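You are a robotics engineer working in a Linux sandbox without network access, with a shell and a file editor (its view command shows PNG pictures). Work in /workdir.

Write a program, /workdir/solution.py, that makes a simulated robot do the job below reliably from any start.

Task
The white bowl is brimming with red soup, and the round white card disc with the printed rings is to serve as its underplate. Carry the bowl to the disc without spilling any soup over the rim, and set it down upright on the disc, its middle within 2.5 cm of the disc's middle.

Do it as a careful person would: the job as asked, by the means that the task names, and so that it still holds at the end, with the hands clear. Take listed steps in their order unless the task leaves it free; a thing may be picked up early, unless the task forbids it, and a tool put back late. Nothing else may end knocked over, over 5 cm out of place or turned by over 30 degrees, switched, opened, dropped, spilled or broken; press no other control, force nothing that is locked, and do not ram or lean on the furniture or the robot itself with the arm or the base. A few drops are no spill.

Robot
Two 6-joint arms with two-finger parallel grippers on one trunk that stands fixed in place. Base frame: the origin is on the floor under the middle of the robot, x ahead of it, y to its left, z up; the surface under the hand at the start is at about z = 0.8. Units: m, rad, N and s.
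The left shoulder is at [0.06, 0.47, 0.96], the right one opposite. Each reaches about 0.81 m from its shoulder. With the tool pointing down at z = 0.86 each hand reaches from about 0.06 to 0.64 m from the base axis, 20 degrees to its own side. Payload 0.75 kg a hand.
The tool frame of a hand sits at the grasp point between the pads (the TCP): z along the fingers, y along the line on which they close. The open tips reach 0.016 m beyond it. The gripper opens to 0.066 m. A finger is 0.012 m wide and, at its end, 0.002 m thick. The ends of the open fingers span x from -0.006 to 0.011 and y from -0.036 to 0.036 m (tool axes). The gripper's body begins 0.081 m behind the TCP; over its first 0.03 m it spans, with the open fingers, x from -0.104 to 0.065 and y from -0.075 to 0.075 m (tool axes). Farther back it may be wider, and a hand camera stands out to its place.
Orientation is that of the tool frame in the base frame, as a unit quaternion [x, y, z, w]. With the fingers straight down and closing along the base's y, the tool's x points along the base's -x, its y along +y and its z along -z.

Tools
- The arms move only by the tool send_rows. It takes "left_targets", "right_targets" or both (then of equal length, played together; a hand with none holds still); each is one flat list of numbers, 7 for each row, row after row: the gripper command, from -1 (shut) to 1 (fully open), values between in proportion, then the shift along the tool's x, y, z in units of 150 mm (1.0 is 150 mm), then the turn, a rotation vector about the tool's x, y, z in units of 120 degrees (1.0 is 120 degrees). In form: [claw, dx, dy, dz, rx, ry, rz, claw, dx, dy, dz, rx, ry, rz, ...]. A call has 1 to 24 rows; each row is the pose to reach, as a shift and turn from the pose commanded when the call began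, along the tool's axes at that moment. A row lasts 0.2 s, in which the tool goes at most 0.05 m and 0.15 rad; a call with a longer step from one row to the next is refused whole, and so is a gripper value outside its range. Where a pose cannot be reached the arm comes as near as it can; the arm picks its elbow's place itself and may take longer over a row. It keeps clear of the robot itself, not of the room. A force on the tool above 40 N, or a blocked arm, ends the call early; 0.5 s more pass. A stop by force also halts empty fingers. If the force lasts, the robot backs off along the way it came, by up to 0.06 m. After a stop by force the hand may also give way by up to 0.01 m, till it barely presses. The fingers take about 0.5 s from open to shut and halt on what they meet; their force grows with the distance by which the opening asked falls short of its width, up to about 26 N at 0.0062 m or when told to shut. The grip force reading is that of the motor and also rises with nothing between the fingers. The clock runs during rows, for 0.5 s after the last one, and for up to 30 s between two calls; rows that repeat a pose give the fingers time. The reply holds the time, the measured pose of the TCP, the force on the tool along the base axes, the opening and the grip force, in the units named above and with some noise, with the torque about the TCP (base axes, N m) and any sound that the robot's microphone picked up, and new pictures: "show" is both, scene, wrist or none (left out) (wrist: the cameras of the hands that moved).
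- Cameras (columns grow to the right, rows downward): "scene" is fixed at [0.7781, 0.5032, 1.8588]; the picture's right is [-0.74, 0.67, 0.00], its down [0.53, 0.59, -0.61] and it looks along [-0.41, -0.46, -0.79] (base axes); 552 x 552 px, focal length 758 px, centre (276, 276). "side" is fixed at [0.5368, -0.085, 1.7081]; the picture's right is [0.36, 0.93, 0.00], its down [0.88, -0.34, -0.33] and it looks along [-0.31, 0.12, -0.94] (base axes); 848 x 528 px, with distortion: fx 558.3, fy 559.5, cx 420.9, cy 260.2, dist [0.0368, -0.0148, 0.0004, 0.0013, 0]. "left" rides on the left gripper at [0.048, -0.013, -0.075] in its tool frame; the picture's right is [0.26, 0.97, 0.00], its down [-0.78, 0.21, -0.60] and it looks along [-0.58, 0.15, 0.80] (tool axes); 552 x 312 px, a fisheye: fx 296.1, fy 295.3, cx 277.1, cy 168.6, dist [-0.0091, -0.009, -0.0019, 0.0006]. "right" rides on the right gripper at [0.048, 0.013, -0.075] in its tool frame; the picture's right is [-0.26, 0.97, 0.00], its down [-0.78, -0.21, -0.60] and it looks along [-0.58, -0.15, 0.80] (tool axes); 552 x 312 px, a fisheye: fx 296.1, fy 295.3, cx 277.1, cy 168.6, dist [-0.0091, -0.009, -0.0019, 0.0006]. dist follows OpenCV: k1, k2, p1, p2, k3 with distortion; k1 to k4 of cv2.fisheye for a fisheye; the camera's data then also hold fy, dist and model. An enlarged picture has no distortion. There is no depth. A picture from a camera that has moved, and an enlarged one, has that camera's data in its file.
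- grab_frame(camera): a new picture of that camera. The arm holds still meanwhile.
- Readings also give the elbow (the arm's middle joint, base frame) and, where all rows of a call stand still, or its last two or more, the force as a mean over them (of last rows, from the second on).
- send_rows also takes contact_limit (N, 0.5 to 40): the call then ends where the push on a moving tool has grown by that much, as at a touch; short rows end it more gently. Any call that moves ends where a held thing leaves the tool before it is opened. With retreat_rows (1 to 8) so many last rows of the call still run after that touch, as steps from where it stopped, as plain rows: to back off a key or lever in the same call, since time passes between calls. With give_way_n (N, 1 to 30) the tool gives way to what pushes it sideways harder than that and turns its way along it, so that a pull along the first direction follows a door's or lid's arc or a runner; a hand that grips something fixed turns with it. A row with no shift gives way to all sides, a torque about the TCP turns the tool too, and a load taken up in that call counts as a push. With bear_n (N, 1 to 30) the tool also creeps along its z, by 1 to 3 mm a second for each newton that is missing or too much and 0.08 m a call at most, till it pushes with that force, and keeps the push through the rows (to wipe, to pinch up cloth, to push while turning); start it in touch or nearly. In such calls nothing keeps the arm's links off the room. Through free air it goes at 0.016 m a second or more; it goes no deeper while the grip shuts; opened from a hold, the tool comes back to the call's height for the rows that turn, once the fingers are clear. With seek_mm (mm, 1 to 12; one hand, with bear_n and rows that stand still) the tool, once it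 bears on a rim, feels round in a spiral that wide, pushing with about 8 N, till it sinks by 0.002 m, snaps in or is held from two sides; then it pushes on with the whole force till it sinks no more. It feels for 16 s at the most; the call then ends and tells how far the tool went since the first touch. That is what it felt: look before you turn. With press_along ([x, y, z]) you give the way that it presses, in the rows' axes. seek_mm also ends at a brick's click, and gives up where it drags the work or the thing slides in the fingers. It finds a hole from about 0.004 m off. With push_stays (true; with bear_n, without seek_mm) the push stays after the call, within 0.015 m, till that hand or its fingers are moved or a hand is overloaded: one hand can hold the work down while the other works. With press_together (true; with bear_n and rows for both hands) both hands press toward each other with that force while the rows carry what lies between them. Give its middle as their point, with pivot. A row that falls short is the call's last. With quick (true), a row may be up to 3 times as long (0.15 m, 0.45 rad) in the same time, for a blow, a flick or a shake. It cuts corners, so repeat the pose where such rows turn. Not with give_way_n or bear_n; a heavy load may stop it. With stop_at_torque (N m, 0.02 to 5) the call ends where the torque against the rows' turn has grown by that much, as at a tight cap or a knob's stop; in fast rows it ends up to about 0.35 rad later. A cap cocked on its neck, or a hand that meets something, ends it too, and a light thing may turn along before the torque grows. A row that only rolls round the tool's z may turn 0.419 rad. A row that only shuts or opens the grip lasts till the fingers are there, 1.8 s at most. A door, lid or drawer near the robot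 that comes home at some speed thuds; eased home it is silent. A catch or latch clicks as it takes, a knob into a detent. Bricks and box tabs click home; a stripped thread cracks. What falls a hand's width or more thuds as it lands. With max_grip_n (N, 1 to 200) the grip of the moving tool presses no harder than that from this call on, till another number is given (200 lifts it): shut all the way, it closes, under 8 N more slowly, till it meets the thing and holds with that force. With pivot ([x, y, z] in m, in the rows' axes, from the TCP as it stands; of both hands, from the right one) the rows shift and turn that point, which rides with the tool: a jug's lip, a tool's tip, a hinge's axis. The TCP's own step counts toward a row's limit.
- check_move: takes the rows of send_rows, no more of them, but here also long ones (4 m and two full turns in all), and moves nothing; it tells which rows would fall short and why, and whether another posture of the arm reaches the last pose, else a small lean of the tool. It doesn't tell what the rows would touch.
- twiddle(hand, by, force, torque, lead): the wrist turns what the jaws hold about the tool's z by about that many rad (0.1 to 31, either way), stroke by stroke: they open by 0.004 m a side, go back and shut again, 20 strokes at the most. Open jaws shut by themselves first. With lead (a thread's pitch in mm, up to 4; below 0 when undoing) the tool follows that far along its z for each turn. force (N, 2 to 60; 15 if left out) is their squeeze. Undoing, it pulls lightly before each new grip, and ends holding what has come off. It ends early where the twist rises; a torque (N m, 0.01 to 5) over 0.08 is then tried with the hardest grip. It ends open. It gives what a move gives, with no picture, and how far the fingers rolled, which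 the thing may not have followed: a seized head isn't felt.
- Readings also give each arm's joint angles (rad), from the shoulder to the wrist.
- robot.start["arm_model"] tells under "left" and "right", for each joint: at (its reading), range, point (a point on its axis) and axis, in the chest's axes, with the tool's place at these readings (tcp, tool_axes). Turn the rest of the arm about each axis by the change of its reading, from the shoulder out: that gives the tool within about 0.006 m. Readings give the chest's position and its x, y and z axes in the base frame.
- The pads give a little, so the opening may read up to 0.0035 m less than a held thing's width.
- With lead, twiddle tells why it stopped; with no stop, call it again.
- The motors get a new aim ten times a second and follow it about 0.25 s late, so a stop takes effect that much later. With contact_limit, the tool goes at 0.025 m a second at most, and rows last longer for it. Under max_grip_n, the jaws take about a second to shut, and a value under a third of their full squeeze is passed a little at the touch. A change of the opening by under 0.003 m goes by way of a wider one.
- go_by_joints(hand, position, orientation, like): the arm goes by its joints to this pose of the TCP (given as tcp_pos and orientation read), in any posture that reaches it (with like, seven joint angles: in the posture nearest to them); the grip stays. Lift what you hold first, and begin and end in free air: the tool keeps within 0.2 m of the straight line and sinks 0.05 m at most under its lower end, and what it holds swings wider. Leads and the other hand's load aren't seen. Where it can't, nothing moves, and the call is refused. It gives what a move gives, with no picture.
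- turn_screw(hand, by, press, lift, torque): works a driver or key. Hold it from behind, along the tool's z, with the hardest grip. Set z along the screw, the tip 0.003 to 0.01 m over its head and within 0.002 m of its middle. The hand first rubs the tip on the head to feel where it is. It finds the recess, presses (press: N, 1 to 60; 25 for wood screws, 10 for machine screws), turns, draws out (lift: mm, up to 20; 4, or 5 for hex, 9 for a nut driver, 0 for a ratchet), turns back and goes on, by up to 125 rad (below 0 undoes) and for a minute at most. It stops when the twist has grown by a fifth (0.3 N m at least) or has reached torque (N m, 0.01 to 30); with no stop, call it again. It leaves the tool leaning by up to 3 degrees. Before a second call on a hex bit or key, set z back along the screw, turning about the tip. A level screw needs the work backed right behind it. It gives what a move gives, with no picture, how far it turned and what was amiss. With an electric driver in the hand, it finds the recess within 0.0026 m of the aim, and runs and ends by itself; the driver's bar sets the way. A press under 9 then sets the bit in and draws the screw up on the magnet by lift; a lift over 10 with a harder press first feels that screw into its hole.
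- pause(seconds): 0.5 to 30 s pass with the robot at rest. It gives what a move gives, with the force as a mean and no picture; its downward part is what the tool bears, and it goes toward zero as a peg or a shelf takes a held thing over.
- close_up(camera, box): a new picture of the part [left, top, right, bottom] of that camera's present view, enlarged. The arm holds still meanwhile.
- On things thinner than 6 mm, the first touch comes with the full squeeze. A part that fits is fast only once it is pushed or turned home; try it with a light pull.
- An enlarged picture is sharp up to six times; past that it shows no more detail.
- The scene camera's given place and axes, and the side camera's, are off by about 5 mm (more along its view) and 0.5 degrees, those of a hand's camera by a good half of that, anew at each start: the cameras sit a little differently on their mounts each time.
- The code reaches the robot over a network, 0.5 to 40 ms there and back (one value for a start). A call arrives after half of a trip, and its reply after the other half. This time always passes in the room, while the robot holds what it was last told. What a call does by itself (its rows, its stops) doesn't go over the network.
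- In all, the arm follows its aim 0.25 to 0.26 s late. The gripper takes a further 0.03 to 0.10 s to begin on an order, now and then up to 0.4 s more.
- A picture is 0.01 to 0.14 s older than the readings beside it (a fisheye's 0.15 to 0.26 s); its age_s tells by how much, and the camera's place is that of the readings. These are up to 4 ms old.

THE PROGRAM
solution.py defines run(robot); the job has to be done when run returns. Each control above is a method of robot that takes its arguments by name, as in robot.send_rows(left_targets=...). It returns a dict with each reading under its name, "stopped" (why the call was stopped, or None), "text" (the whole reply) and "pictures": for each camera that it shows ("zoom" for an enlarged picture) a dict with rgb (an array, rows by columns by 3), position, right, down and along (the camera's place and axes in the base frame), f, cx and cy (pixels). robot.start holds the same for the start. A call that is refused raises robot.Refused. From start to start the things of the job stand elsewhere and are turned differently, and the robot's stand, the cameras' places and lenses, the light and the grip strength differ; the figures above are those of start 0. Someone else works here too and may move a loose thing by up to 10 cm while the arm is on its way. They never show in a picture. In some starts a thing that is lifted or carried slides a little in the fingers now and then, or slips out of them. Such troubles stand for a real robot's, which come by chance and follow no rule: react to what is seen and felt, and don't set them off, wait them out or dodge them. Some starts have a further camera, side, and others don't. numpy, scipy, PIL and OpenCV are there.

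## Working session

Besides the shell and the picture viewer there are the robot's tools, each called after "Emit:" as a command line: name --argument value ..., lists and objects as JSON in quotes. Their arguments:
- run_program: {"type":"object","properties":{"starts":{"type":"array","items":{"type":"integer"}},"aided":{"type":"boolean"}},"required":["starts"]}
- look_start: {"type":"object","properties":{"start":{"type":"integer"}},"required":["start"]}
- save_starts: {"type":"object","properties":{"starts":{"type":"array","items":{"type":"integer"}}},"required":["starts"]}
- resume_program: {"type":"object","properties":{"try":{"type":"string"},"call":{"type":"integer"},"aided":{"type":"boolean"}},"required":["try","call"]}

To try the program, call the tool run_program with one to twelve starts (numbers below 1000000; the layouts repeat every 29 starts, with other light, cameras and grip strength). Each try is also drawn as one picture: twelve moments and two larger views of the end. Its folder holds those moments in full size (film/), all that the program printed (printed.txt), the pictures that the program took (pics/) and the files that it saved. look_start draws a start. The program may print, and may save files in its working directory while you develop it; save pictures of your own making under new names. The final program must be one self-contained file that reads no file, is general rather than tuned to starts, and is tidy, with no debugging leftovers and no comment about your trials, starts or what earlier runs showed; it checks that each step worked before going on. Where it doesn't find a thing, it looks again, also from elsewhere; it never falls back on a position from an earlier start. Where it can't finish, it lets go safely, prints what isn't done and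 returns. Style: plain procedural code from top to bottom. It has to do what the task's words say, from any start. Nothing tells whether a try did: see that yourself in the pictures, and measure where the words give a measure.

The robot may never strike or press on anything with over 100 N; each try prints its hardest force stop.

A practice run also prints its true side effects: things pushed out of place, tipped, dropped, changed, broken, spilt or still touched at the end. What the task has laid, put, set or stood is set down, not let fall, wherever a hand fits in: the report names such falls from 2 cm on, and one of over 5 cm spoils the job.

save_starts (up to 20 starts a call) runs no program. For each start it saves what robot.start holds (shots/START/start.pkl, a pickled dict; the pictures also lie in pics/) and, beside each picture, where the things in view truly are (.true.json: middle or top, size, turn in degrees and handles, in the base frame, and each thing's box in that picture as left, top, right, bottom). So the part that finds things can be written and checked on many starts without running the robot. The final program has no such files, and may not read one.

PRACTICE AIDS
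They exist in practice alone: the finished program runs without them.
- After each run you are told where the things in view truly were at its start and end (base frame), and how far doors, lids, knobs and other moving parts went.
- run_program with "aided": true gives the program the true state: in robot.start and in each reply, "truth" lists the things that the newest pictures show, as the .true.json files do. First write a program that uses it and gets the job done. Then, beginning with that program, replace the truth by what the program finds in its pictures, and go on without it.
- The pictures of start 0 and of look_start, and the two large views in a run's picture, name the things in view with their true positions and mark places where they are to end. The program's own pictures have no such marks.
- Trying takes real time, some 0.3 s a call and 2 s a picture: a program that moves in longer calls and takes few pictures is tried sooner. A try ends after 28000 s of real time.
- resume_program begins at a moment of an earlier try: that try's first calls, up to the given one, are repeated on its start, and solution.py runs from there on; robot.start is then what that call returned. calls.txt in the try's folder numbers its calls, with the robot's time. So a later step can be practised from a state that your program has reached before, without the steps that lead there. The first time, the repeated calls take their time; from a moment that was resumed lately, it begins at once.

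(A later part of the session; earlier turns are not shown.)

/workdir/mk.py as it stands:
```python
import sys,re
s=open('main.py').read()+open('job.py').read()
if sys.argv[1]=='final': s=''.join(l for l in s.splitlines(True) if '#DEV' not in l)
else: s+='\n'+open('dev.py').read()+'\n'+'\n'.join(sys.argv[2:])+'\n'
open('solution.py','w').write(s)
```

```bash
cd /workdir; sed -n 1,400p solution.py
```

```text
"""Carry a brimming bowl of soup to a ringed card disc and set it down on it.

The fixed cameras find bowl and disc. One hand pinches the bowl's wall, carries it
low and slowly, and keeps it level by the soup's edge as its own camera sees it.
Where no one arm reaches both places, the bowl is set down on the way and the
other hand takes it on.
"""
import cv2
import numpy as np
from scipy.ndimage import gaussian_filter1d
from scipy.optimize import least_squares
from scipy.spatial.transform import Rotation

UP = np.array([0.0, 0.0, 1.0])
FINGERS_DOWN = np.diag([-1.0, 1.0, -1.0])
TABLE = 0.8

# The bowl, the soup and the disc (m).
BOWL_HEIGHT = 0.051
RIM_OUTER = 0.0600
RIM_INNER = 0.0577
RIM_ROUNDING = 0.0011     # the rim is widest this far under its top
WALL_SLOPE = 0.52         # radius lost for each metre down the inside
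SOUP_DEPTH = 0.0057       # the soup's edge under the rim
DISC_TOP = TABLE + 0.002

# The pinch on the wall.
FLARE = np.radians(16)    # the wall leans out by this much, and so do the fingers
PINCH_RADIUS = 0.056
PINCH_DEPTH = 0.022       # finger tips under the rim
LEAN = np.radians(9)      # at the first touch the fingers stand this much steeper than the wall
PAD = np.array([0.003, 0.0, 0.005])   # from the TCP to the middle of the pads' hold, in tool axes
WRIST = 0.2               # from the wrist's centre to the TCP

# The arms. Reaches are from the shoulder to the bowl's middle, seen from above.
JOINTS = [0, 1, 3, 4, 5, 6]
SHOULDER, ELBOW = 1, 2
LAG = np.radians([[-0.2, -1.45, -0.35, -0.2, -0.6, -0.3],    # a joint trails its command by this
                  [0.2, 0.65, 0.35, 0.2, 0.0, 0.3]])         # as its angle falls, and as it grows
LOADED_LAG = np.radians([0, 0, -0.4, 0, 0, 0])
LEAST_BEND = 0.2          # the elbow is never quite straight
EASY_REACH = 0.62
PICK_REACH = 0.668
PLACE_REACH = 0.684
FULL_REACH = 0.703

# The carry: high enough to clear the disc, and so low that a slipping bowl lands before it tips far.
CARRY_HEIGHT = 0.008
CARRY_STEP = 0.04

# The table as seen from above.
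CELL = 0.002
GRID_X = np.arange(0.12, 0.86, CELL)
GRID_Y = np.arange(-0.56, 0.56, CELL)
SURE_SCORE = 0.36         # a place that scores less is not taken for the bowl or the disc


# ---------------------------------------------------------------- geometry

def unit(v):
    return np.asarray(v, float) / np.linalg.norm(v)


def turn(vector):
    return Rotation.from_rotvec(vector).as_matrix()


def turn_vector(matrix):
    return Rotation.from_matrix(matrix).as_rotvec()


def between(a, b):
    """Rotation vector that takes the unit vector a to b."""
    axis = np.cross(a, b)
    size = np.linalg.norm(axis)
    return axis * np.arctan2(size, a @ b) / max(size, 1e-12)


def squared_up(matrix):
    left, _, right = np.linalg.svd(matrix)
    return left @ right


def apart(a, b):
    return float(np.hypot(a[0] - b[0], a[1] - b[1]))


def bearing(origin, point):
    return np.arctan2(point[1] - origin[1], point[0] - origin[0])


# ---------------------------------------------------------------- the arms

def new_hand(robot, side):
    """An arm's model and state."""
    start = robot.start
    model = start["arm_model"][side]
    axes, origin = np.array(start["chest axes"]).T, np.array(start["chest position"])
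    angles = np.array(model["at"])[JOINTS]
    points = np.array(model["point"])[JOINTS] @ axes.T + origin
    rotation = squared_up(axes @ np.array(model["tool_axes"]).T)
    position = axes @ model["tcp"] + origin
    limits = np.array(model["range"])[JOINTS]
    limits[ELBOW, 0] = LEAST_BEND
    return {
        "robot": robot, "side": side, "sign": 1 if side == "left" else -1,
        "home": (angles, position, rotation), "points": points, "shoulder": points[SHOULDER],
        "axes": np.array([unit(axes @ model["axis"][j]) for j in JOINTS]),
        "range": limits,
        "angles": angles, "command": angles, "lag": LAG.copy(),
        "position": position, "rotation": rotation, "claw": 1.0, "loaded": False, "reply": start,
    }


def forward(hand, angles):
    """Position, rotation and Jacobian of the tool at these joint angles."""
    home, position, rotation = hand["home"]
    moved, shift, axes, points = np.eye(3), np.zeros(3), [], []
    for axis, point, change in zip(hand["axes"], hand["points"], angles - home):
        axes.append(moved @ axis)
        points.append(moved @ point + shift)
        joint = turn(axis * change)
        shift = shift + moved @ (point - joint @ point)
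        moved = moved @ joint
    position = moved @ position + shift
    jacobian = np.vstack([np.cross(axes, position - np.array(points)).T, np.array(axes).T])
    return position, moved @ rotation, jacobian


def inverse(hand, position, rotation, angles):
    """The joint angles next to the given ones that bring the tool nearest to a pose."""
    low, high = hand["range"].T
    for _ in range(60):
        at, turned, jacobian = forward(hand, angles)
        error = np.r_[position - at, turn_vector(rotation @ turned.T)]
        step = np.linalg.lstsq(jacobian, error, rcond=1e-4)[0]
        free = np.where(step < 0, angles > low, angles < high)
        step = np.linalg.lstsq(jacobian * free, error, rcond=1e-4)[0]
        size = np.abs(step).max()
        if size < 1e-6:
            break
        angles = np.clip(angles + step * min(1, 0.3 / size), low, high)
    return angles


def with_rotation(hand, angles, rotation):
    """The same place of the wrist, with the tool turned to this rotation."""
    position, turned, _ = forward(hand, angles)
    return inverse(hand, position + WRIST * (rotation - turned)[:, 2], rotation, angles)


def play(hand, commands, claw=None, **options):
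    """Send joint commands as rows and read where the arm has got to. False if it did not get through them."""
    side = hand["side"]
    hand["claw"] = hand["claw"] if claw is None else claw
    origin, axes, _ = forward(hand, hand["command"])
    rows = []
    for command in commands:
        position, rotation, _ = forward(hand, command)
        rows += [hand["claw"], *(axes.T @ (position - origin) / 0.15),
                 *(turn_vector(axes.T @ rotation) / np.radians(120))]
    options[side + "_targets"] = [float(value) for value in rows]
    try:
        reply = hand["reply"] = hand["robot"].send_rows(**{"show": "none", **options})
    except hand["robot"].Refused as refusal:
        print("A move was refused:", refusal)
        hand["command"] = hand["angles"]
        return False
    hand["position"] = np.array(reply[side + "_tcp_pos"])
    hand["rotation"] = Rotation.from_quat(reply[side + "_orientation"]).as_matrix()
    hand["angles"] = inverse(hand, hand["position"], hand["rotation"],
                             np.array(reply[side + "_joint angles"])[JOINTS])
    done = not reply["stopped"] and "out of reach" not in reply["text"]
    hand["command"] = commands[-1] if done else hand["angles"]
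    return done


def sweep(hand, goal, speed, way=None):
    """Go to joint angles in one smooth stroke, with the joints' friction taken up first.
    'way' makes shoulder and elbow both bear up (-1) or down (+1), moving or not."""
    begin = hand["angles"]
    change = goal - begin
    ways = np.sign(change) * (np.abs(change) > np.radians([0.08, 0.12, 0.12, 0.1, 0.1, 0.1]))
    if way:
        ways[[SHOULDER, ELBOW]] = way
    poses = [forward(hand, begin + share * change) for share in np.linspace(0, 1, 9)]
    length = 8 * max(np.linalg.norm(a[0] - b[0]) for a, b in zip(poses, poses[1:]))
    angle = 8 * max(np.linalg.norm(turn_vector(a[1] @ b[1].T)) for a, b in zip(poses, poses[1:]))
    count = max(4, int(np.ceil(max(length, angle / 3) / speed / 0.2)))
    if count > 21:
        return sweep(hand, begin + change / 2, speed, way) and sweep(hand, goal, speed, way)

    before = hand["command"] - begin
    row, joint = (ways > 0).astype(int), np.arange(6)
    lag = np.where(ways != 0, hand["lag"][row, joint], before)
    commands = [begin + (before + lag) / 2, begin + lag]
    commands += [begin + lag + change * (1 - np.cos(np.pi * i / count)) / 2 for i in range(1, count + 1)]
    if not play(hand, commands + commands[-1:]):
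        hand["lag"] = hand["lag"] if hand["loaded"] else LAG.copy()
        return False

    surprise = np.clip((hand["command"] - hand["angles"] - lag) * (ways != 0), -0.02, 0.02)
    hand["lag"][row, joint] += surprise
    hand["lag"][1 - row, joint] += surprise * np.where(joint == SHOULDER, 0.3, 0.6)
    hand["lag"] = np.array([np.minimum(*hand["lag"]), np.maximum(*hand["lag"])])
    return True


def strains(hand, goal):
    """Whether shoulder and elbow would work against each other in a stretched arm.
    Their friction then reads as a force large enough to stop the arm."""
    change = goal - hand["angles"]
    bend = min(goal[ELBOW], hand["angles"][ELBOW])
    return change[SHOULDER] * change[ELBOW] < 0 and bend < np.radians(56 if hand["loaded"] else 42)


def travel(hand, goal, speed):
    """Go to joint angles; a stretched arm raises one of its two big joints before it lowers the other."""
    if not strains(hand, goal):
        return sweep(hand, goal, speed)
    middle = (hand["angles"] + goal) / 2
    if abs(goal[ELBOW] - hand["angles"][ELBOW]) > np.radians(25):
        return travel(hand, middle, speed) and travel(hand, goal, speed)
    halfway = forward(hand, middle)[1]
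    middle[[SHOULDER, ELBOW]] = np.minimum(hand["angles"], goal)[[SHOULDER, ELBOW]]
    return sweep(hand, with_rotation(hand, middle, halfway), speed, -1) and sweep(hand, goal, speed, 1)


def glide(hand, position, rotation, speed):
    return travel(hand, inverse(hand, position, rotation, hand["angles"]), speed)


def set_opening(hand, opening, rows=1, **options):
    play(hand, [hand["command"]] * rows, claw=min(opening / 0.033 - 1, 1.0), **options)
    return hand["reply"][hand["side"] + "_opening"]


def park(hand):
    """Take the hand up and to its own side, fingers down."""
    if abs(hand["position"][1]) > 0.5:
        glide(hand, np.r_[hand["position"][:2], 1.2], hand["rotation"], 0.12)
    place = np.array([0.33, 0.42 * hand["sign"], 1.1])
    for _ in range(3):
        if np.linalg.norm(hand["position"] - place) > 0.02:
            glide(hand, place, FINGERS_DOWN, 0.13)


# ---------------------------------------------------------------- pictures

def project(picture, points):
    """Pixel places of points given in the base frame."""
    rays = points - picture["position"]
    x, y, z = rays @ picture["right"], rays @ picture["down"], rays @ picture["along"]
    if picture.get("model") == "fisheye":
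        radius = np.hypot(x, y) + 1e-12
        angle = np.minimum(np.arctan2(radius, z), 1.4)
        scale = angle * np.polyval([*picture["dist"][::-1], 1], angle ** 2) / radius
        u, v = x * scale, y * scale
    else:
        u, v = x / np.maximum(z, 1e-3), y / np.maximum(z, 1e-3)
        if picture.get("model"):
            k1, k2, p1, p2, k3 = picture["dist"]
            square = np.minimum(u * u + v * v, 1.5)
            scale = np.polyval([k3, k2, k1, 1], square)
            u, v = (u * scale + 2 * p1 * u * v + p2 * (square + 2 * u * u),
                    v * scale + p1 * (square + 2 * v * v) + 2 * p2 * u * v)
    return np.stack([picture["cx"] + picture["f"] * u,
                     picture["cy"] + picture.get("fy", picture["f"]) * v], -1)


def colours(picture, points):
    """The picture's colours at an array of points; black outside of it."""
    pixels = np.clip(project(picture, points) - 0.5, -9, 9999).astype(np.float32)
    return cv2.remap(picture["rgb"].astype(np.float32), pixels[..., 0], pixels[..., 1], cv2.INTER_LINEAR)


def grab(robot, camera):
    return robot.grab_frame(camera=camera)["pictures"][camera]


def plan_view(picture, height):
    """A level plane seen from above: where it is redder and where paler than the wood, and
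    where it shows at all, neither outside the picture nor behind the dark arms."""
    points = np.stack(np.broadcast_arrays(GRID_X[:, None], GRID_Y[None, :], height), -1)
    rgb = colours(picture, points)
    shown = (rgb.max(2) > 0) & ((points - picture["position"]) @ picture["along"] > 0.02)
    tone = np.log(rgb + 4)
    wood = shown & (tone[..., 0] > tone[..., 2] + 0.1) & (tone[..., 0] < tone[..., 1] + 0.6)
    tone -= np.median(tone[wood], 0) if wood.any() else 10
    red = np.clip((tone[..., 0] - tone[..., 1] - 0.15) / 0.25, 0, 1)
    pale = np.clip((tone[..., 2] - tone[..., 0] - 0.08) / 0.25, 0, 1) * np.clip((tone[..., 1] + 0.8) / 0.3, 0, 1)
    return red, pale, shown & (tone.max(2) > -0.85), points


def ring(values, shown, inner, outer):
    """Mean of the values on a ring round each cell; it fades where little of the ring shows."""
    steps = np.arange(-40, 41) * CELL
    radius = np.hypot(steps[:, None], steps)
    kernel = np.clip((outer - radius) / CELL + 0.5, 0, 1) * np.clip((radius - inner) / CELL + 0.5, 0, 1)
    total, share = (cv2.filter2D(layer.astype(np.float32), -1, kernel / kernel.sum(),
                                 borderType=cv2.BORDER_CONSTANT) for layer in (values * shown, shown))
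    return total / np.maximum(share, 0.6)


def best_place(scores, points):
    """The highest score and the middle of its peak."""
    top = np.unravel_index(scores.argmax(), scores.shape)
    near = np.linalg.norm(points - points[top], axis=2) < 0.007
    weights = np.maximum(scores[near] - 0.85 * scores[top], 0) + 1e-9
    return float(scores[top]), np.average(points[near], 0, weights)


def find_bowl(picture, rim_height=TABLE + BOWL_HEIGHT):
    """Score and place of a red round, or one white with glare, inside a pale ring."""
    red, pale, shown, points = plan_view(picture, rim_height)
    filled = ring(np.maximum(red, 0.6 * pale), shown, -1, 0.050)
    soup_edge = ring(red, shown, 0.042, 0.051) - ring(red, shown, 0.059, 0.068)
    rim = ring(pale, shown, 0.054, 0.061) - 0.7 * ring(pale, shown, 0.068, 0.078)
    some_red = 0.7 + 0.3 * np.minimum(10 * ring(red, shown, -1, 0.056), 1)
    return best_place(filled * (soup_edge + rim) / 2 * some_red, points)


def behind_bowl(picture, points, rim):
    """Which points of the table the bowl with this rim middle hides."""
    eye = picture["position"]
    hidden = np.zeros(points.shape[:2], bool)
    for drop, radius in ((0, 0.064), (0.012, 0.060), (0.025, 0.055), (0.038, 0.046), (0.049, 0.035)):
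        crossing = eye + (points - eye) * (eye[2] - rim[2] + drop) / (eye[2] - points[..., 2:])
        hidden |= np.linalg.norm(crossing[..., :2] - rim[:2], axis=2) < radius
    return hidden


def find_disc(picture, rim=None):
    """Score and place of a pale round of the disc's size with a yellow-ringed hole in it."""
    _, pale, shown, points = plan_view(picture, DISC_TOP)
    if rim is not None:
        shown &= ~behind_bowl(picture, points, rim)
    hole = ring(pale, shown, 0.017, 0.027) - ring(pale, shown, -1, 0.015)
    edge = ring(pale, shown, 0.028, 0.045) - ring(pale, shown, 0.048, 0.060)
    return best_place(np.maximum(hole, 0) * np.maximum(edge, 0) * ring(1 - pale, shown, -1, 0.015), points)


def follow_disc(picture, rim, last):
    """A new place for a disc whose middle the bowl hides, if the part that shows plainly calls for one."""
    _, pale, shown, points = plan_view(picture, DISC_TOP)
    shown &= ~behind_bowl(picture, points, rim)
    fit = ring((pale - 0.5) * shown, np.ones_like(shown), 0.016, 0.045).ravel()
    distance = np.linalg.norm(points - last, axis=2).ravel()
    scores = np.where(distance < 0.06, fit - 0.5 * distance, -1)
    top = scores.argmax()
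    return points.reshape(-1, 3)[top] if fit[top] > 0.04 and scores[top] > scores[distance.argmin()] + 0.03 else None


def spokes(normal, count):
    first = unit(np.cross([0, 1.0, 0], normal))
    angles = np.arange(count) * 2 * np.pi / count
    return np.outer(np.cos(angles), first) + np.outer(np.sin(angles), np.cross(normal, first))


def rim_edges(picture, bowl, span):
    """Rays to the red-to-white and the white-to-table edges within a span of where they should be."""
    centre, normal = bowl["centre"], bowl["normal"]
    ways = spokes(normal, 120)
    eye = picture["position"] - centre
    slant = (ways @ eye - RIM_INNER) / (eye @ normal)
    wall = np.maximum(bowl["depth"] + RIM_INNER * (ways @ bowl["up"]), 0) * (WALL_SLOPE - slant)
    offsets = np.arange(-span - 0.003, span + 0.003, 1e-4)
    row, column = np.arange(len(ways))[:, None], np.arange(len(offsets))
    edges = []
    for inner, radius in ((True, RIM_INNER - np.maximum(wall, 0)),
                          (False, np.maximum(RIM_INNER, RIM_OUTER + RIM_ROUNDING * slant))):
        points = centre + ways[:, None] * (radius[:, None] + offsets)[..., None]
        rgb = colours(picture, points) + 1
        pixels = np.linalg.norm(project(picture, points[:, 0]) - project(picture, points[:, -1]), axis=1)
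        gap = np.clip(2 * len(offsets) / np.maximum(pixels, 1), 6, 22).astype(int)[:, None]
        inside = rgb[row, np.maximum(column - gap, 0)]
        outside = rgb[row, np.minimum(column + gap, len(offsets) - 1)]
        pale_in, pale_out = inside[..., 2] / inside[..., 0], outside[..., 2] / outside[..., 0]
        if inner:
            slope = gaussian_filter1d(rgb[..., 1] + rgb[..., 2], 3, axis=1, order=1)
            fits = (inside[..., 0] > 60) & (inside[..., 1] < 0.68 * inside[..., 0]) & (outside[..., 2] > 60)
            fits &= (pale_out > np.maximum(pale_in + 0.22, 0.55)) & ((wall > 0.0015) | (wall < 0))[:, None]
        else:
            slope = -gaussian_filter1d(rgb[..., 2], 3, axis=1, order=1)
            fits = (inside[..., 2] > 70) & (pale_in > 0.66) & (pale_out < pale_in - 0.1)
            fits &= (outside[..., 0] > 55) & (outside[..., 1] > 0.45 * outside[..., 0])
        fits &= (np.abs(offsets) < span) & (slope >= np.roll(slope, 1, 1)) & (slope >= np.roll(slope, -1, 1))
        strength = slope * fits
        edges.append(points[row[:, 0], strength.argmax(1)][strength.max(1) > 0.3] - picture["position"])
    return edges


def fit_bowl(picture, guess, spread, spans):
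    """Fit the bowl to its edges: the rim's 'centre' and 'normal', the soup's 'up' and 'depth'.
    'spread' says how far these four may be from the guess. None if too little of it shows."""
    eye = picture["position"]
    across = spokes(guess["normal"], 4)[:2]

    def bowl_of(x):
        x = x * np.repeat(spread, [3, 2, 2, 1])
```

```bash
cd /workdir; sed -n 400,800p solution.py
```

```text
        x = x * np.repeat(spread, [3, 2, 2, 1])
        normal = unit(guess["normal"] + x[3:5] @ across)
        up = unit(normal + guess["up"] - guess["normal"] + x[5:7] @ across)
        return {"centre": guess["centre"] + x[:3], "normal": normal, "up": up, "depth": guess["depth"] + x[7]}

    def meet(rays, bowl, drop, plane):
        """Radius and height, in the bowl's own axes, where the rays meet a plane under the rim."""
        origin = eye - bowl["centre"]
        points = origin - rays * ((origin + drop * bowl["normal"]) @ plane / (rays @ plane))[:, None]
        height = points @ bowl["normal"]
        return np.linalg.norm(points - np.outer(height, bowl["normal"]), axis=1), height

    def misses(x):
        bowl = bowl_of(x)
        normal = bowl["normal"]
        radius, height = meet(inner, bowl, bowl["depth"], bowl["up"])
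        soup = np.maximum(radius - WALL_SLOPE * height, meet(inner, bowl, 0, normal)[0]) - RIM_INNER
        rim = np.minimum(meet(outer, bowl, RIM_ROUNDING, normal)[0] - RIM_OUTER,
                         meet(outer, bowl, 0, normal)[0] - RIM_INNER)
        return np.r_[soup, rim]

    def costs(x):
        miss = misses(x) / max(span / 10, 0.0003)
        return np.r_[0.5 * np.sign(miss) * np.sqrt(np.log1p(miss ** 2)), x]

    x = np.zeros(8)
    for span in spans:
        inner, outer = rim_edges(picture, bowl_of(x), span)
        if len(inner) + len(outer) < 25:
            return None
        x = least_squares(costs, x, max_nfev=25).x
    good = np.abs(misses(x)) < 0.0006
    return {**bowl_of(x), "soup_points": int(good[:len(inner)].sum()), "rim_points": int(good[len(inner):].sum())}


# ---------------------------------------------------------------- keeping track

def look_round(robot, sights, held=None, lifted=0.0, also=()):
    """Note in 'sights' where each camera sees bowl and disc. A held bowl tells each camera's
    'shift' against the hand. Returns whether the disc's middle was seen."""
    seen = False
    for camera in [name for name in ("scene", "side") if name in robot.start["pictures"]] + list(also):
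        sight = sights.setdefault(camera, {"bowl": None, "disc": None, "shift": np.zeros(3)})
        picture = grab(robot, camera)
        score, rim = find_bowl(picture, TABLE + BOWL_HEIGHT + lifted)
        sight["bowl"] = rim = rim if score > SURE_SCORE else None
        if held is not None:
            if rim is not None and apart(rim, held + sight["shift"]) < 0.03:
                sight["shift"] = rim - held
            rim = np.r_[(held + sight["shift"])[:2], TABLE + BOWL_HEIGHT + lifted]
        score, disc = find_disc(picture, rim)
        if score > SURE_SCORE:
            seen = True
        elif sight["bowl"] is not None and sight["disc"] is not None and apart(sight["bowl"], sight["disc"]) < 0.11:
            disc = follow_disc(picture, sight["bowl"], sight["disc"])
        else:
            disc = None
        if disc is not None:
            if any(other["disc"] is not None and apart(disc, other["disc"]) > (0.015 if other is sight else 0.04)
                   for other in sights.values()):
                forget(sights, "disc")
            sight["disc"] = disc
    return seen


def forget(sights, thing):
    for sight in sights.values():
        sight[thing] = None


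def place_of(sights, thing):
    """Where the hand would find the thing, or None. Cameras whose shift is known go first."""
    known = [sight for sight in sights.values() if sight[thing] is not None]
    known = [sight for sight in known if sight["shift"].any()] or known
    return np.mean([sight[thing] - sight["shift"] for sight in known], 0) if known else None


def survey(hands, sights):
    """Find bowl and disc with the hands out of the way, and what is missing from other places.
    A disc that the bowl now covers counts as lying where it was last seen."""
    robot = hands[0]["robot"]
    for hand in hands:
        park(hand)
    forget(sights, "bowl")
    seen = look_round(robot, sights)
    for ahead, hand in [(ahead, hand) for ahead in (0.32, 0.2, 0.42) for hand in hands]:
        bowl, disc = place_of(sights, "bowl"), place_of(sights, "disc")
        if bowl is not None and disc is not None and (seen or apart(bowl, disc) < 0.07):
            return bowl, disc
        glide(hand, np.array([ahead, 0.1 * hand["sign"], 1.1]), FINGERS_DOWN, 0.13)
        seen |= look_round(robot, sights, also=[hand["side"]])
        park(hand)
    return place_of(sights, "bowl"), place_of(sights, "disc") if seen else None


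# ---------------------------------------------------------------- taking hold

def pinch_pose(hand, bowl, lean=0.0):
    """The tool's pose with a finger on either side of the wall, where it faces the hand's shoulder."""
    back = turn(UP * bearing(bowl["centre"], hand["shoulder"]))[:, 0]
    along = -np.cos(FLARE) * UP - np.sin(FLARE) * back
    closing = hand["sign"] * (np.cos(FLARE) * back - np.sin(FLARE) * UP)
    level = turn(between(UP, bowl["normal"]))
    wall = bowl["centre"] + level @ (PINCH_RADIUS * back + PINCH_DEPTH / 2 * along)
    rotation = level @ np.stack([np.cross(closing, along), closing, along], 1) @ turn([-hand["sign"] * lean, 0, 0])
    return wall - rotation @ PAD, rotation


def look_at_standing(hand, bowl):
    """The standing bowl as the hand's camera sees it, or None if it is not near that place."""
    picture = grab(hand["robot"], hand["side"])
    score, place = find_bowl(picture, bowl["centre"][2])
    if score > 0.3 and apart(place, bowl["centre"]) > 0.05:
        return None
    guesses = [bowl, {**bowl, "centre": place}] if score > 0.3 else [bowl]
    fits = [fit_bowl(picture, guess, (0.02, 0.05, 0.01, 0.0002), (0.016, 0.008, 0.004, 0.002)) for guess in guesses]
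    return best_fit(fits, 15)


def best_fit(fits, least):
    fits = [fit for fit in fits if fit and min(fit["soup_points"], fit["rim_points"]) >= least]
    return max(fits, key=lambda fit: fit["soup_points"] + fit["rim_points"], default=None)


def straddle(hand, place):
    """Bring the open fingers down over the wall, looking on the way. Returns the bowl, or None."""
    bowl = {"centre": place, "normal": UP, "up": UP, "depth": SOUP_DEPTH}
    set_opening(hand, 0.066)
    for height, speed, allowed in ((0.10, 0.13, 0.05), (0.045, 0.05, 0.015)):
        position, rotation = pinch_pose(hand, bowl)
        if not glide(hand, position - height * rotation[:, 2], rotation, speed):
            return None
        expected, bowl = bowl["centre"], look_at_standing(hand, bowl)
        if bowl is None or apart(expected, bowl["centre"]) > allowed:
            return None

    set_opening(hand, 0.032)
    lean = np.clip((PLACE_REACH - apart(bowl["centre"], hand["shoulder"])) / WRIST, 0, LEAN)
    for attempt in range(4):
        goal = inverse(hand, *pinch_pose(hand, bowl, lean), hand["angles"])
        if not sweep(hand, goal, 0.03):
            return None
        expected, bowl = bowl["centre"], look_at_standing(hand, bowl)
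        if bowl is None or apart(expected, bowl["centre"]) > 0.01:
            return None
        position, rotation = pinch_pose(hand, bowl, lean)
        miss = np.abs(rotation.T @ (position - hand["position"]))
        if np.all(miss < np.array([0.003, 0.0018, 0.0025]) + 0.0005 * attempt):
            return bowl
    return None


def squeeze(hand, bowl):
    """Grip the wall without wrenching the bowl round: touch it lightly with the fingers steeper than
    the wall, which presses it to the table, then lay the pads on and tighten little by little."""
    set_opening(hand, 0.016)
    set_opening(hand, 0, rows=2, max_grip_n=3)
    rotation = pinch_pose(hand, bowl)[1]
    position = hand["position"] + (hand["rotation"] - rotation) @ PAD
    goal = inverse(hand, position, rotation, hand["angles"])
    if not sweep(hand, goal, 0.015):
        sweep(hand, goal, 0.015)
    for force in (5, 7, 9, 12, 16, 200):
        set_opening(hand, 0, rows=2, max_grip_n=force)
    note_seat(hand, bowl)


def holds(hand):
    reply, side = hand["reply"], hand["side"]
    return 0.002 < reply[side + "_opening"] < 0.008 and reply[side + "_finger_force"] > 10


# ---------------------------------------------------------------- carrying

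def note_seat(hand, bowl):
    """Note where the bowl sits in the hand."""
    hand["seat"] = hand["rotation"].T @ (bowl["centre"] - hand["position"])
    hand["seat_normal"] = hand["rotation"].T @ bowl["normal"]


def look_at_held(hand, bowl):
    """The held bowl once the soup lies still; where the picture fails, the bowl as last seen in the hand."""
    guess = {**bowl, "centre": hand["position"] + hand["rotation"] @ hand["seat"],
             "normal": hand["rotation"] @ hand["seat_normal"]}
    fits = []
    for _ in range(3):
        play(hand, [hand["command"]] * 2)
        picture = grab(hand["robot"], hand["side"])
        fits.append(fit_bowl(picture, guess, (0.003, 0.02, 0.05, 1e-5), (0.012, 0.005, 0.002)))
        if best_fit(fits, 24):
            break
        fits.append(fit_bowl(picture, guess, (0.015, 0.08, 0.05, 1e-5), (0.02, 0.01, 0.005, 0.002)))
    bowl = best_fit(fits, 24) or best_fit(fits, 14) or guess
    note_seat(hand, bowl)
    return bowl


def levelled(hand, bowl):
    """The tool's rotation that brings the rim level with the soup."""
    fix = between(bowl["normal"], bowl["up"])
    size = np.linalg.norm(fix)
    return turn(fix * np.clip(1 - np.radians(0.25) / max(size, 1e-9), 0, 0.85)) @ hand["rotation"]


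def nudge(hand, bowl, rise, level=True):
    """Raise or lower the bowl a little by the shoulder alone, levelling it about the wrist."""
    rotation = levelled(hand, bowl) if level else hand["rotation"]
    left = rise - ((rotation - hand["rotation"]) @ (hand["seat"] + WRIST * UP))[2]
    goal = hand["angles"].copy()
    if left * rise > 0:
        goal[SHOULDER] -= left / apart(hand["position"] - WRIST * hand["rotation"][:, 2], hand["shoulder"])
    sweep(hand, with_rotation(hand, goal, rotation), 0.008, -np.sign(rise))
    return look_at_held(hand, bowl)


def carry_step(hand, bowl, goal):
    """Move the bowl a short way toward the goal, level and straight ahead of the wrist."""
    centre = bowl["centre"]
    share = 1 / np.ceil(apart(centre, goal) / CARRY_STEP)
    level = levelled(hand, bowl)
    while True:
        target = np.r_[(centre + share * (goal - centre))[:2], goal[2]]
        ahead = level @ (hand["seat"] + WRIST * UP)
        off_line = (bearing(hand["shoulder"], target) - bearing((0, 0), ahead) + np.pi) % (2 * np.pi) - np.pi
        yaw = turn(UP * np.clip(off_line, -0.17, 0.17))
        rotation = yaw @ level
        position = target - rotation @ hand["seat"]
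        angles = inverse(hand, position, rotation, hand["angles"])
        if not strains(hand, angles) or abs(angles[ELBOW] - hand["angles"][ELBOW]) < np.radians(6) or share < 0.02:
            break
        share *= 0.8
    glide(hand, position, rotation, 0.025)
    return look_at_held(hand, {**bowl, "up": yaw @ bowl["up"]})


def handover_place(hand, other, bowl, disc):
    """Where to set the bowl down for the other hand, or None if this hand is to finish."""
    reach = apart(disc, hand["shoulder"])
    if reach < PLACE_REACH or apart(disc, other["shoulder"]) > reach - 0.015:
        return None
    points = np.stack(np.meshgrid(np.arange(0.28, 0.5, 0.01), np.arange(-0.2, 0.2, 0.01)), -1).reshape(-1, 2)
    from_bowl, from_disc, giving, taking = (np.linalg.norm(points - place[:2], axis=1)
                                            for place in (bowl, disc, hand["shoulder"], other["shoulder"]))
    stretch = np.maximum(giving, taking)
    cost = from_bowl + from_disc + 0.7 * stretch
    cost += 10 * (np.maximum(stretch - EASY_REACH, 0) + np.maximum(0.13 - from_disc, 0))
    return points[cost.argmin()]


def within_reach(hand, place):
    shoulder = hand["shoulder"][:2]
    return shoulder + (place[:2] - shoulder) * min(1, FULL_REACH / apart(place, shoulder))


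def carry(hand, other, bowl, floor, sights):
    """Lift the bowl and take it over the disc, or to the other hand, watching the disc on the way.
    'floor' is the rim's height while the bowl stands. It stops short where the grip gives."""
    first_seat, planned, stop, bearing_load = hand["seat"], None, None, False
    hand["loaded"] = True
    for _ in range(60):
        if not holds(hand) or np.linalg.norm((hand["seat"] - first_seat)[1:]) > 0.008:
            break
        height = bowl["centre"][2] - floor
        if height < (0.7 if planned is None else 0.5) * CARRY_HEIGHT or not bearing_load:
            shoulder = hand["angles"][SHOULDER]
            bowl = nudge(hand, bowl, 0.003)
            bearing_load = shoulder - hand["angles"][SHOULDER] > 0.001 or height > CARRY_HEIGHT
            continue
        if planned is None:
            hand["lag"] += LOADED_LAG
        look_round(hand["robot"], sights, bowl["centre"], height)
        disc = place_of(sights, "disc")
        if planned is None or apart(disc, planned) > 0.02:
            planned, stop = disc, handover_place(hand, other, bowl["centre"], disc)
        goal = within_reach(hand, disc) if stop is None else stop
        if apart(bowl["centre"], goal) < (0.006 if stop is None else 0.015):
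            break
        bowl = carry_step(hand, bowl, np.r_[goal, floor + CARRY_HEIGHT])
    return bowl


def set_down(hand, bowl, floor):
    """Lower the bowl till it sinks no more."""
    stalls = 0
    for _ in range(20):
        height = bowl["centre"][2] - floor
        if not holds(hand) or stalls >= (2 if height < 0.005 else 3) or height < -0.015:
            break
        before = bowl["centre"][2]
        bowl = nudge(hand, bowl, -0.003, level=stalls == 0)
        stalls = stalls + 1 if before - bowl["centre"][2] < 0.001 else 0


def let_go(hand):
    """Ease the grip, open the fingers and draw them up out of the bowl."""
    if hand["claw"] == -1:
        for force in (14, 5):
            set_opening(hand, 0, max_grip_n=force)
        set_opening(hand, 0.012, rows=2)
        set_opening(hand, 0.030)
    hand["loaded"] = False
    hand["lag"] = LAG.copy()
    back = turn(UP * bearing(hand["position"], hand["shoulder"]))[:, 0]
    for way, speed in ((0.02 * (UP - hand["rotation"][:, 2]), 0.03), (0.06 * UP + 0.02 * back, 0.08)):
        glide(hand, hand["position"] + way, hand["rotation"], speed)


# ---------------------------------------------------------------- the job

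def choose_hands(hands, bowl, disc):
    """The hand that is to take the bowl, then the other one."""
    def stretch(hand):
        pick = apart(bowl, hand["shoulder"])
        return 1 + pick if pick > PICK_REACH else max(pick + 0.015, apart(disc, hand["shoulder"]))
    return sorted(hands, key=stretch)


def move_bowl(hand, other, place, sights):
    """One go with one hand: take the bowl, carry it as far as goes well, set it down and let go."""
    bowl = straddle(hand, place)
    if bowl is not None:
        floor = bowl["centre"][2]
        for sight in sights.values():
            if sight["bowl"] is not None and apart(sight["bowl"], bowl["centre"]) < 0.03:
                sight["shift"] = sight["bowl"] - bowl["centre"]
        squeeze(hand, bowl)
        bowl = look_at_held(hand, bowl)
        set_down(hand, carry(hand, other, bowl, floor, sights), floor)
    let_go(hand)


def run(robot):
    hands = [new_hand(robot, side) for side in ("left", "right")]
    sights = {}
    for goes_left in range(8, -1, -1):
        bowl, disc = survey(hands, sights)
        if bowl is None or disc is None:
            print("Not done: the", "bowl" if bowl is None else "disc", "is nowhere to be seen.")
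            return
        miss = apart(bowl, disc)
        hand, other = choose_hands(hands, bowl, disc)
        reach = apart(bowl, hand["shoulder"])
        if miss < (0.015 if reach < PICK_REACH else 0.021):
            print(f"The bowl stands on the disc, about {miss * 1000:.0f} mm from its middle.")
            return
        if goes_left == 0 or reach > FULL_REACH + 0.01:
            break
        move_bowl(hand, other, bowl, sights)
    print(f"Not done: the bowl stands {miss * 100:.1f} cm from the disc's middle.")
```

```bash
cd /workdir; cat fol.py; echo ------; cat fol2.py; echo -----; cat dev.py; echo ----; cat seat3.py; echo ----; ls runs | tail -40; grep -n "#DEV" main.py job.py
```

```text
import sys,glob,os,numpy as np,cv2,solution_b as S
from goes import load
from PIL import Image,ImageDraw
END={60:(513,206,511,206),61:(520,56,517,54),62:(532,117,532,118),63:(499,94,500,96),64:(504,170,503,168),65:(454,121,455,119),66:(508,68,507,70),67:(549,173,549,170),68:(557,-5,556,-3),69:(467,91,467,92),70:(593,153,592,156),71:(482,32,482,30),72:(572,68,574,69),73:(509,98,509,99),74:(532,5,530,-5),75:(625,43,632,43),76:(558,127,559,129),77:(507,38,504,36),78:(494,49,493,49),79:(654,106,650,107),80:(552,51,551,51),81:(553,47,553,46),82:(552,164,555,161),83:(478,107,480,104)}
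def dirof(s): return glob.glob('runs/03[12]_start%d'%s)[0]
if __name__=='__main__':
    W=120;im=Image.new('RGB',(12*W,8*W));i=0
    for s in END:
        for j,cam in enumerate(('scene','side')):
            P=load(sorted(glob.glob(dirof(s)+'/pics/*_%s.png'%cam))[-1])
            sc,rim=S.find_bowl(P)
            if sc<0.36: continue
            red,pale,shown,pts=S.plan_view(P,S.DISC_TOP);shown&=~S.behind_bowl(P,pts,rim)
            a=int((rim[0]-S.GRID_X[0])/S.CELL);b=int((rim[1]-S.GRID_Y[0])/S.CELL);sl=np.s_[a-40:a+40,b-40:b+40]
            rgb=S.colours(P,pts)[sl].clip(0,255).astype(np.uint8)
            m=np.where(shown[sl][...,None],np.repeat(pale[sl][...,None]*255,3,2),[0,0,120]).astype(np.uint8)
            for k,t in enumerate((rgb,m)):
                t=Image.fromarray(t).resize((W,W));ImageDraw.Draw(t).text((2,2),'%d %s'%(s,cam),fill='green');im.paste(t,(i%12*W,(i//12*4+2*j+k)*W))
        i+=1
    im.save('v/cres.png')
------
import sys,glob,os,numpy as np,solution_b as S,pickle
from goes import load
from fol import END,dirof
def follow(P,rim,last,lam=0.5):
    _,pale,shown,points=S.plan_view(P,S.DISC_TOP)
    shown&=~S.behind_bowl(P,points,rim)
    fit=S.ring((pale-0.5)*shown,np.ones_like(shown),0.016,0.045)
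    d=np.linalg.norm(points-last,axis=2)
    sc=np.where(d<0.06,fit-lam*d,-1);top=np.unravel_index(sc.argmax(),sc.shape);old=np.unravel_index(d.argmin(),d.shape)
    return points[top],fit[top],sc[top]-sc[old]
A=[];B=[]
for s in END:
    for cam in('scene','side'):
        last=None;ps=sorted(glob.glob(dirof(s)+'/pics/*_%s.png'%cam))[1:]
        for p in ps:
            P=load(p);final=p==ps[-1]
            sb,rim=S.find_bowl(P,0.851 if final else 0.857);rim=rim if sb>0.36 else None
            sd,disc=S.find_disc(P,rim)
            if sd>0.36: last=disc;continue
            if rim is None or last is None or S.apart(rim,last)>0.11: continue
            n,f,g=follow(P,rim,last);off=S.apart(rim,last)
            A.append((s,cam,os.path.basename(p)[:3],final,off*1e3,S.apart(n,last)*1e3,f,g))
            if off>0.02 and off<0.06:
                n,f,g=follow(P,rim,np.r_[rim[:2],S.DISC_TOP]);B.append((s,cam,os.path.basename(p)[:3],off*1e3,S.apart(n,last)*1e3,S.apart(n,rim)*1e3,f,g))
pickle.dump((A,B),open('fol.pkl','wb'))
print(len(A),'unmoved; largest gains:')
for a in sorted(A,key=lambda a:-a[-1])[:14]: print('%d %s %s final=%d off %.0f moved %.0f fit %.3f gain %.3f'%a)
print('believed centred, truly off:')
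for b in sorted(B,key=lambda b:b[3]): print('%d %s %s off %.0f err %.0f est %.0f fit %.3f gain %.3f'%b)
-----
import pickle
ZOOM = False
def say(*a): print(' '.join(' '.join(map(str,a)).split()),file=open('log.txt','a'))
def tru(r,name='bead bowl'): return next((t for t in r.get('truth',[]) if t['name']==name),None)
LAST={}
def grab(robot, camera):
    r=robot.grab_frame(camera=camera);LAST['r']=r
    return r["pictures"][camera]
def report_look(robot,camera,b,d,sight):
    s=['look',camera,'b%.2f'%b[0],(b[1][:2]*1e3).round().astype(int),'d%.2f'%d[0],(d[1][:2]*1e3).round().astype(int),'sh',(sight['shift'][:2]*1e3).round().astype(int)]
    for nm,x in(('bead bowl',b),('braiding disc',d)):
        t=tru(LAST['r'],nm)
        if t: s+=['e'+nm[1],((x[1]-t['centre'])[:2]*1e3).round().astype(int)]
    say(*s)
def report(tag, hand, bowl, zoom=False, look=False):
    r=hand['reply'];R=hand['rotation'];n=hand['side']
    if look and 'truth' in hand['robot'].start: grab(hand['robot'],n)
    t=tru(LAST.get('r',{}))
    s=['%-5s'%tag,n[0],'t%.0f'%r['clock'],'z%.1f'%(hand['position'][2]*1e3),'el%.0f'%np.degrees(hand['angles'][2]),'lag',np.degrees(hand['command']-hand['angles']).round(1)[[1,2,4]],'F%.0f'%(np.linalg.norm(r[n+'_contact_force'])),'op%.1f/%.0f'%(r[n+'_opening']*1e3,r[n+'_finger_force'])]
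    if bowl: s+=['| n',bowl['soup_points'],bowl['rim_points'],'tilt',np.degrees(R.T@(bowl['normal']-bowl['up'])).round(1)[:2],'c',(R.T@(bowl['centre']-hand['position'])*1e3).round(1),np.degrees(R.T@bowl['normal']).round(1)[:2],'at',(bowl['centre']*1e3).round().astype(int)]
    if t: s+=['|',np.round(np.array(t['centre'])*1e3).astype(int),t['tilt'],t['yaw']]
    say(*s)
    pickle.dump((tag,{k:v for k,v in r.items() if k not in('text','pictures','truth')},bowl and dict(bowl),{k:(v.copy() if isinstance(v,np.ndarray) else v) for k,v in hand.items() if k not in('robot','reply')},t),open('log.pkl','ab'))
----
import sys,glob,os,numpy as np,solution_a as S
from goes import load
# rim height over its standing height (mm), picture by picture; '!' where the bowl went down in the fingers
for d in sorted(sum([glob.glob('runs/%s*'%a) for a in sys.argv[1:]],[])):
    o=[];rel=None
    for p in sorted(glob.glob(d+'/pics/*.png')):
        n=os.path.basename(p)[:-4].split('_')
        if n[0]=='000' or n[1] not in('left','right'): continue
        P=load(p);A=np.stack([P['right'],P['down'],P['along']],1)
        if P['position'][2]>0.985: o.append('\n   '+n[1][0]+n[0]+':');rel=None;k=0;floor=None;continue
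        k+=1
        if rel is None or k<3:
            sc,c=S.find_bowl(P)
            if sc>0.3 or rel is None: last=c
            g={'centre':last,'normal':S.UP,'up':S.UP,'depth':S.SOUP_DEPTH}
        else: g={'centre':P['position']+A@rel[0],'normal':A@rel[1],'up':A@rel[1],'depth':S.SOUP_DEPTH}
        f=S.best_fit([S.fit_bowl(P,g,sp,sn) for sp,sn in(((0.003,0.02,0.05,1e-4),(0.012,0.005,0.002)),((0.015,0.08,0.05,1e-4),(0.02,0.01,0.005,0.002)))],10)
        if not f: o.append('?');continue
        last=f['centre'];new=(A.T@(f['centre']-P['position']),A.T@f['normal'])
        if k==2: floor=last[2]
        if k>2 and floor:
            e=(A@(new[0]-rel[0]))[2]*1e3
            o.append('%.0f'%((last[2]-floor)*1e3)+('!%.0f@%s'%(-e,n[0]) if e<-4 and k>4 else ''))
        rel=new
    print(d[5:],*o,flush=True)
----
032_start75
032_start76
032_start77
032_start78
032_start79
032_start80
032_start81
032_start82
032_start83
033_start75
034_start17
034_start68
034_start74
034_start75
034_start79
034_start82
035_start84
035_start85
035_start86
035_start87
035_start88
035_start89
035_start90
035_start91
035_start92
035_start93
035_start94
035_start95
036_start100
036_start101
036_start102
036_start103
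036_start104
036_start105
036_start106
036_start107
036_start96
036_start97
036_start98
036_start99
main.py:175:    if not done: say("STOPPED", reply["stopped"], [l for l in reply["text"].splitlines() if "out of reach" in l])  #DEV
job.py:11:        dev_bowl = (score, rim)  #DEV
job.py:18:        report_look(robot, camera, dev_bowl, (score, disc), sight)  #DEV
job.py:23:            if disc is not None: say("FOLLOWED", camera, ((disc - sight["disc"]) * 1e3).round())  #DEV
job.py:85:    say("standing", round(score, 2), place.round(3), [f and (f["soup_points"], f["rim_points"]) for f in fits])  #DEV
job.py:103:        report("h%.0f" % (height * 1e3), hand, bowl)  #DEV
job.py:114:        report("down", hand, bowl)  #DEV
job.py:129:    report("touch", hand, None, look=True)  #DEV
job.py:135:    report("laid", hand, None, look=True)  #DEV
job.py:166:    if len(fits) > 1: say("refits", [f and (f["soup_points"], f["rim_points"]) for f in fits])  #DEV
job.py:236:            say("GRIP GAVE")  #DEV
job.py:243:            report("lift", hand, bowl, True)  #DEV
job.py:251:            say("plan", planned.round(3), stop)  #DEV
job.py:256:        report("carry", hand, bowl, True)  #DEV
job.py:269:        report("lower", hand, bowl, True)  #DEV
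job.py:279:        report("open", hand, None, True, look=True)  #DEV
job.py:308:        report("held", hand, bowl, True)  #DEV
job.py:322:        say("SURVEY", bowl.round(3), disc.round(3), "miss %.1f" % (miss * 1e3))  #DEV
```

```bash
cd /workdir; ls runs/036_start104; cat runs/036_start104/printed.txt; cat runs/036_start104/calls.txt | cut -c1-110 | sed -n 1,300p | awk 'NR%1==0' | tail -150; cat emu.py
```

```text
calls.txt
film
film.png
pics
printed.txt
solution.py
The bowl stands on the disc, about 0 mm from its middle.
83 98.9 s send_rows
84 98.9 s grab_frame
85 100.1 s send_rows
86 103.0 s send_rows
87 103.0 s grab_frame
88 104.2 s send_rows
89 106.2 s send_rows
90 109.9 s send_rows
91 112.3 s send_rows
92 113.2 s send_rows
93 114.1 s send_rows
94 115.0 s send_rows
95 116.0 s send_rows
96 116.9 s send_rows
97 117.8 s send_rows
98 118.8 s send_rows
99 118.8 s grab_frame
100 120.7 s send_rows
101 121.7 s send_rows
102 121.7 s grab_frame
103 123.7 s send_rows
104 124.6 s send_rows
105 124.6 s grab_frame
106 126.6 s send_rows
107 127.5 s send_rows
108 127.5 s grab_frame
109 129.5 s send_rows
110 130.4 s send_rows
111 130.4 s grab_frame
112 130.5 s grab_frame
113 130.8 s grab_frame
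114 133.9 s send_rows
115 134.8 s send_rows
116 134.8 s grab_frame
117 134.9 s grab_frame
118 135.2 s grab_frame
119 138.1 s send_rows
120 139.0 s send_rows
121 139.0 s grab_frame
122 139.1 s grab_frame
123 139.4 s grab_frame
124 142.3 s send_rows
125 143.2 s send_rows
126 143.2 s grab_frame
127 143.3 s grab_frame
128 143.6 s grab_frame
129 146.4 s send_rows
130 148.9 s send_rows
131 149.8 s send_rows
132 149.8 s grab_frame
133 149.9 s grab_frame
134 150.3 s grab_frame
135 153.1 s send_rows
136 155.6 s send_rows
137 156.5 s send_rows
138 156.5 s grab_frame
139 156.6 s grab_frame
140 157.0 s grab_frame
141 159.9 s send_rows
142 162.7 s send_rows
143 163.6 s send_rows
144 163.6 s grab_frame
145 163.7 s grab_frame
146 164.1 s grab_frame
147 166.8 s send_rows
148 169.2 s send_rows
149 170.1 s send_rows
150 170.1 s grab_frame
151 172.1 s send_rows
152 173.0 s send_rows
153 173.0 s grab_frame
154 175.0 s send_rows
155 176.0 s send_rows
156 176.0 s grab_frame
157 178.0 s send_rows
158 178.9 s send_rows
159 178.9 s grab_frame
160 180.9 s send_rows
161 181.8 s send_rows
162 181.8 s grab_frame
163 184.1 s send_rows
164 185.0 s send_rows
165 185.1 s grab_frame
166 186.5 s send_rows
167 187.5 s send_rows
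168 187.5 s grab_frame
169 189.2 s send_rows
170 190.2 s send_rows
171 190.2 s grab_frame
172 191.8 s send_rows
173 192.8 s send_rows
174 192.8 s grab_frame
175 194.8 s send_rows
176 195.7 s send_rows
177 195.7 s grab_frame
178 197.5 s send_rows
179 198.4 s send_rows
180 198.4 s grab_frame
181 200.4 s send_rows
182 201.3 s send_rows
183 201.4 s grab_frame
184 203.3 s send_rows
185 204.2 s send_rows
186 204.2 s grab_frame
187 206.2 s send_rows
188 207.2 s send_rows
189 207.2 s grab_frame
190 209.3 s send_rows
191 210.3 s send_rows
192 210.3 s grab_frame
193 210.3 s grab_frame
194 210.7 s grab_frame
195 213.4 s send_rows
196 215.6 s send_rows
197 216.5 s send_rows
198 216.5 s grab_frame
199 216.6 s grab_frame
200 216.9 s grab_frame
201 219.7 s send_rows
202 222.8 s send_rows
203 223.7 s send_rows
204 223.7 s grab_frame
205 223.8 s grab_frame
206 224.2 s grab_frame
207 227.0 s send_rows
208 229.7 s send_rows
209 230.7 s send_rows
210 230.7 s grab_frame
211 232.7 s send_rows
212 233.6 s send_rows
213 233.6 s grab_frame
214 235.6 s send_rows
215 236.6 s send_rows
216 236.6 s grab_frame
217 237.6 s send_rows
218 237.7 s grab_frame
219 238.9 s send_rows
220 239.7 s send_rows
221 240.8 s send_rows
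222 241.7 s send_rows
223 244.3 s send_rows
224 246.2 s send_rows
225 248.5 s send_rows
226 250.4 s send_rows
227 253.0 s send_rows
228 254.9 s send_rows
229 257.1 s send_rows
230 260.0 s send_rows
231 260.0 s grab_frame
232 260.4 s grab_frame

# ---- emulation of troubles that have not come up (dev only)
_run, _find_bowl, _find_disc, _straddle, _squeeze, _carry_step = run, find_bowl, find_disc, straddle, squeeze, carry_step
ST = {'bowl': np.zeros(3), 'disc': np.zeros(3), 'steps': 0, 'until': None}
def find_bowl(p, *a):
    s, x = _find_bowl(p, *a); return s, x + ST['bowl']
def find_disc(p, rim=None):
    s, x = _find_disc(p, None if rim is None else rim - ST['bowl']); return s, x + ST['disc']
def straddle(hand, place):
    ST['bowl'] = np.zeros(3)
    if ST['until'] == 0: ST['disc'] = np.zeros(3)
    return _straddle(hand, place)
def carry_step(*a):
    ST['steps'] += 1
    if ST['until'] and ST['steps'] >= ST['until']: ST['disc'] = np.zeros(3)
    return _carry_step(*a)
def run(robot):
    rng = np.random.default_rng(int(abs(robot.start['left_tcp_pos'][0] * 1e4 + robot.start['right_tcp_pos'][1] * 3e4)))
    def off(lo, hi):
        a = rng.uniform(0, 6.283); return rng.uniform(lo, hi) * np.array([np.cos(a), np.sin(a), 0])
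    ST['bowl'] = off(.025, .10)
    ST['disc'] = off(.04, .10); ST['disc'][0] = -abs(ST['disc'][0]); ST['until'] = int(rng.integers(0, 3))
    noside = rng.random() < .6
    if noside: robot.start['pictures'].pop('side')
    print('EMU', ST['bowl'].round(3), ST['disc'].round(3), ST['until'], 'noside', noside)
    _run(robot)
```

```bash
cd /workdir; cmp solution.py final_b.py && echo same; python3 mk.py dev; cat sm.py; cat hs.py
```

```text
same
import pickle,sys,glob,re,numpy as np
def loadlog(d):
    f=open(d+'/log.pkl','rb');L=[]
    while True:
        try: L.append(pickle.load(f))
        except EOFError: return L
for d in sorted(sum([glob.glob('runs/%s*'%a) for a in sys.argv[1:]],[])):
    try: L=loadlog(d)
    except Exception as e: print(d,'nolog');continue
    txt=open(d+'/log.txt').read();o=[d[5:]];prev=None
    for tag,r,B,H,t in L:
        n=H['side']
        if t and prev and tag in('touch','laid','held'): o+=['%s%d/%.0f'%(tag[0],(t['yaw']-prev['yaw']+180)%360-180,1e3*np.linalg.norm(np.subtract(t['centre'],prev['centre'])))]
        if tag=='held': o+=['[%s op%.1f/%.0f cx%.1f el%.0f]'%(n[0],r[n+'_opening']*1e3,r[n+'_finger_force'],H['seat'][0]*1e3,np.degrees(H['angles'][2]))]
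        prev=t
    C=[x for x in L if x[0] in('held','lift','carry','lower')]
    if C:
        o+=['esttilt%.1f'%max(np.degrees(np.linalg.norm(x[2]['normal']-x[2]['up'])) for x in C),'Fmax%.0f'%max(np.linalg.norm(x[1][x[3]['side']+'_contact_force']) for x in C),'elmin%.0f'%min(np.degrees(x[3]['angles'][2]) for x in C),'nmin%d/%d'%(min(x[2]['soup_points'] for x in C),min(x[2]['rim_points'] for x in C))]
        T=[x[4] for x in C if x[4]];Z=[x[4]['centre'][2]*1e3-826 for x in C if x[4] and x[0]=='carry']
        if T: o+=['tilt%d'%max(t['tilt'] for t in T)]
        if Z: o+=['z%.0f..%.0f'%(min(Z),max(Z))]
    o+=['downs%d'%sum(x[0]=='down' for x in L)]
    for k in('STOPPED','refits','GRIP GAVE','plan','FOLLOWED'):
        if txt.count(k): o+=['%s*%d'%(k,txt.count(k))]
    o+=['miss',','.join(re.findall(r'miss (\S+)',txt))]
    p=open(d+'/printed.txt').read().strip()
    if 'stands on the disc' not in p or '\n' in p: o+=['!!',p[-300:]]
    print(*o)
import pickle,glob,sys,numpy as np
def loadlog(d):
    f=open(d+'/log.pkl','rb');L=[]
    while True:
        try: L.append(pickle.load(f))
        except EOFError: return L
for d in sorted(sum([glob.glob('runs/%s*'%a) for a in sys.argv[1:]],[])):
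    L=loadlog(d);o=[];floor=None;ps=None
    for tag,r,B,H,t in L:
        if tag=='down' and B: floor=B['centre'][2];
        if tag=='held':
            if o: print(d[5:],*o)
            o=[H['side'][0]];ps=H['seat']
        if tag in('lift','carry','lower'):
            h=(B['centre'][2]-floor)*1e3;T=t['centre'][2]*1e3-825.7 if t else np.nan
            ds=(H['seat']-ps)[2]*1e3;ps=H['seat']
            o+=[{'lift':'^','carry':'','lower':'v'}[tag]+('%.0f'%T if t else '~%.0f'%h)+('(%+.0f)'%(T-h) if tag=='carry' and t else '')+('[SLID%.0f]'%ds if ds>2.5 else '')]
    print(d[5:],*o)
```

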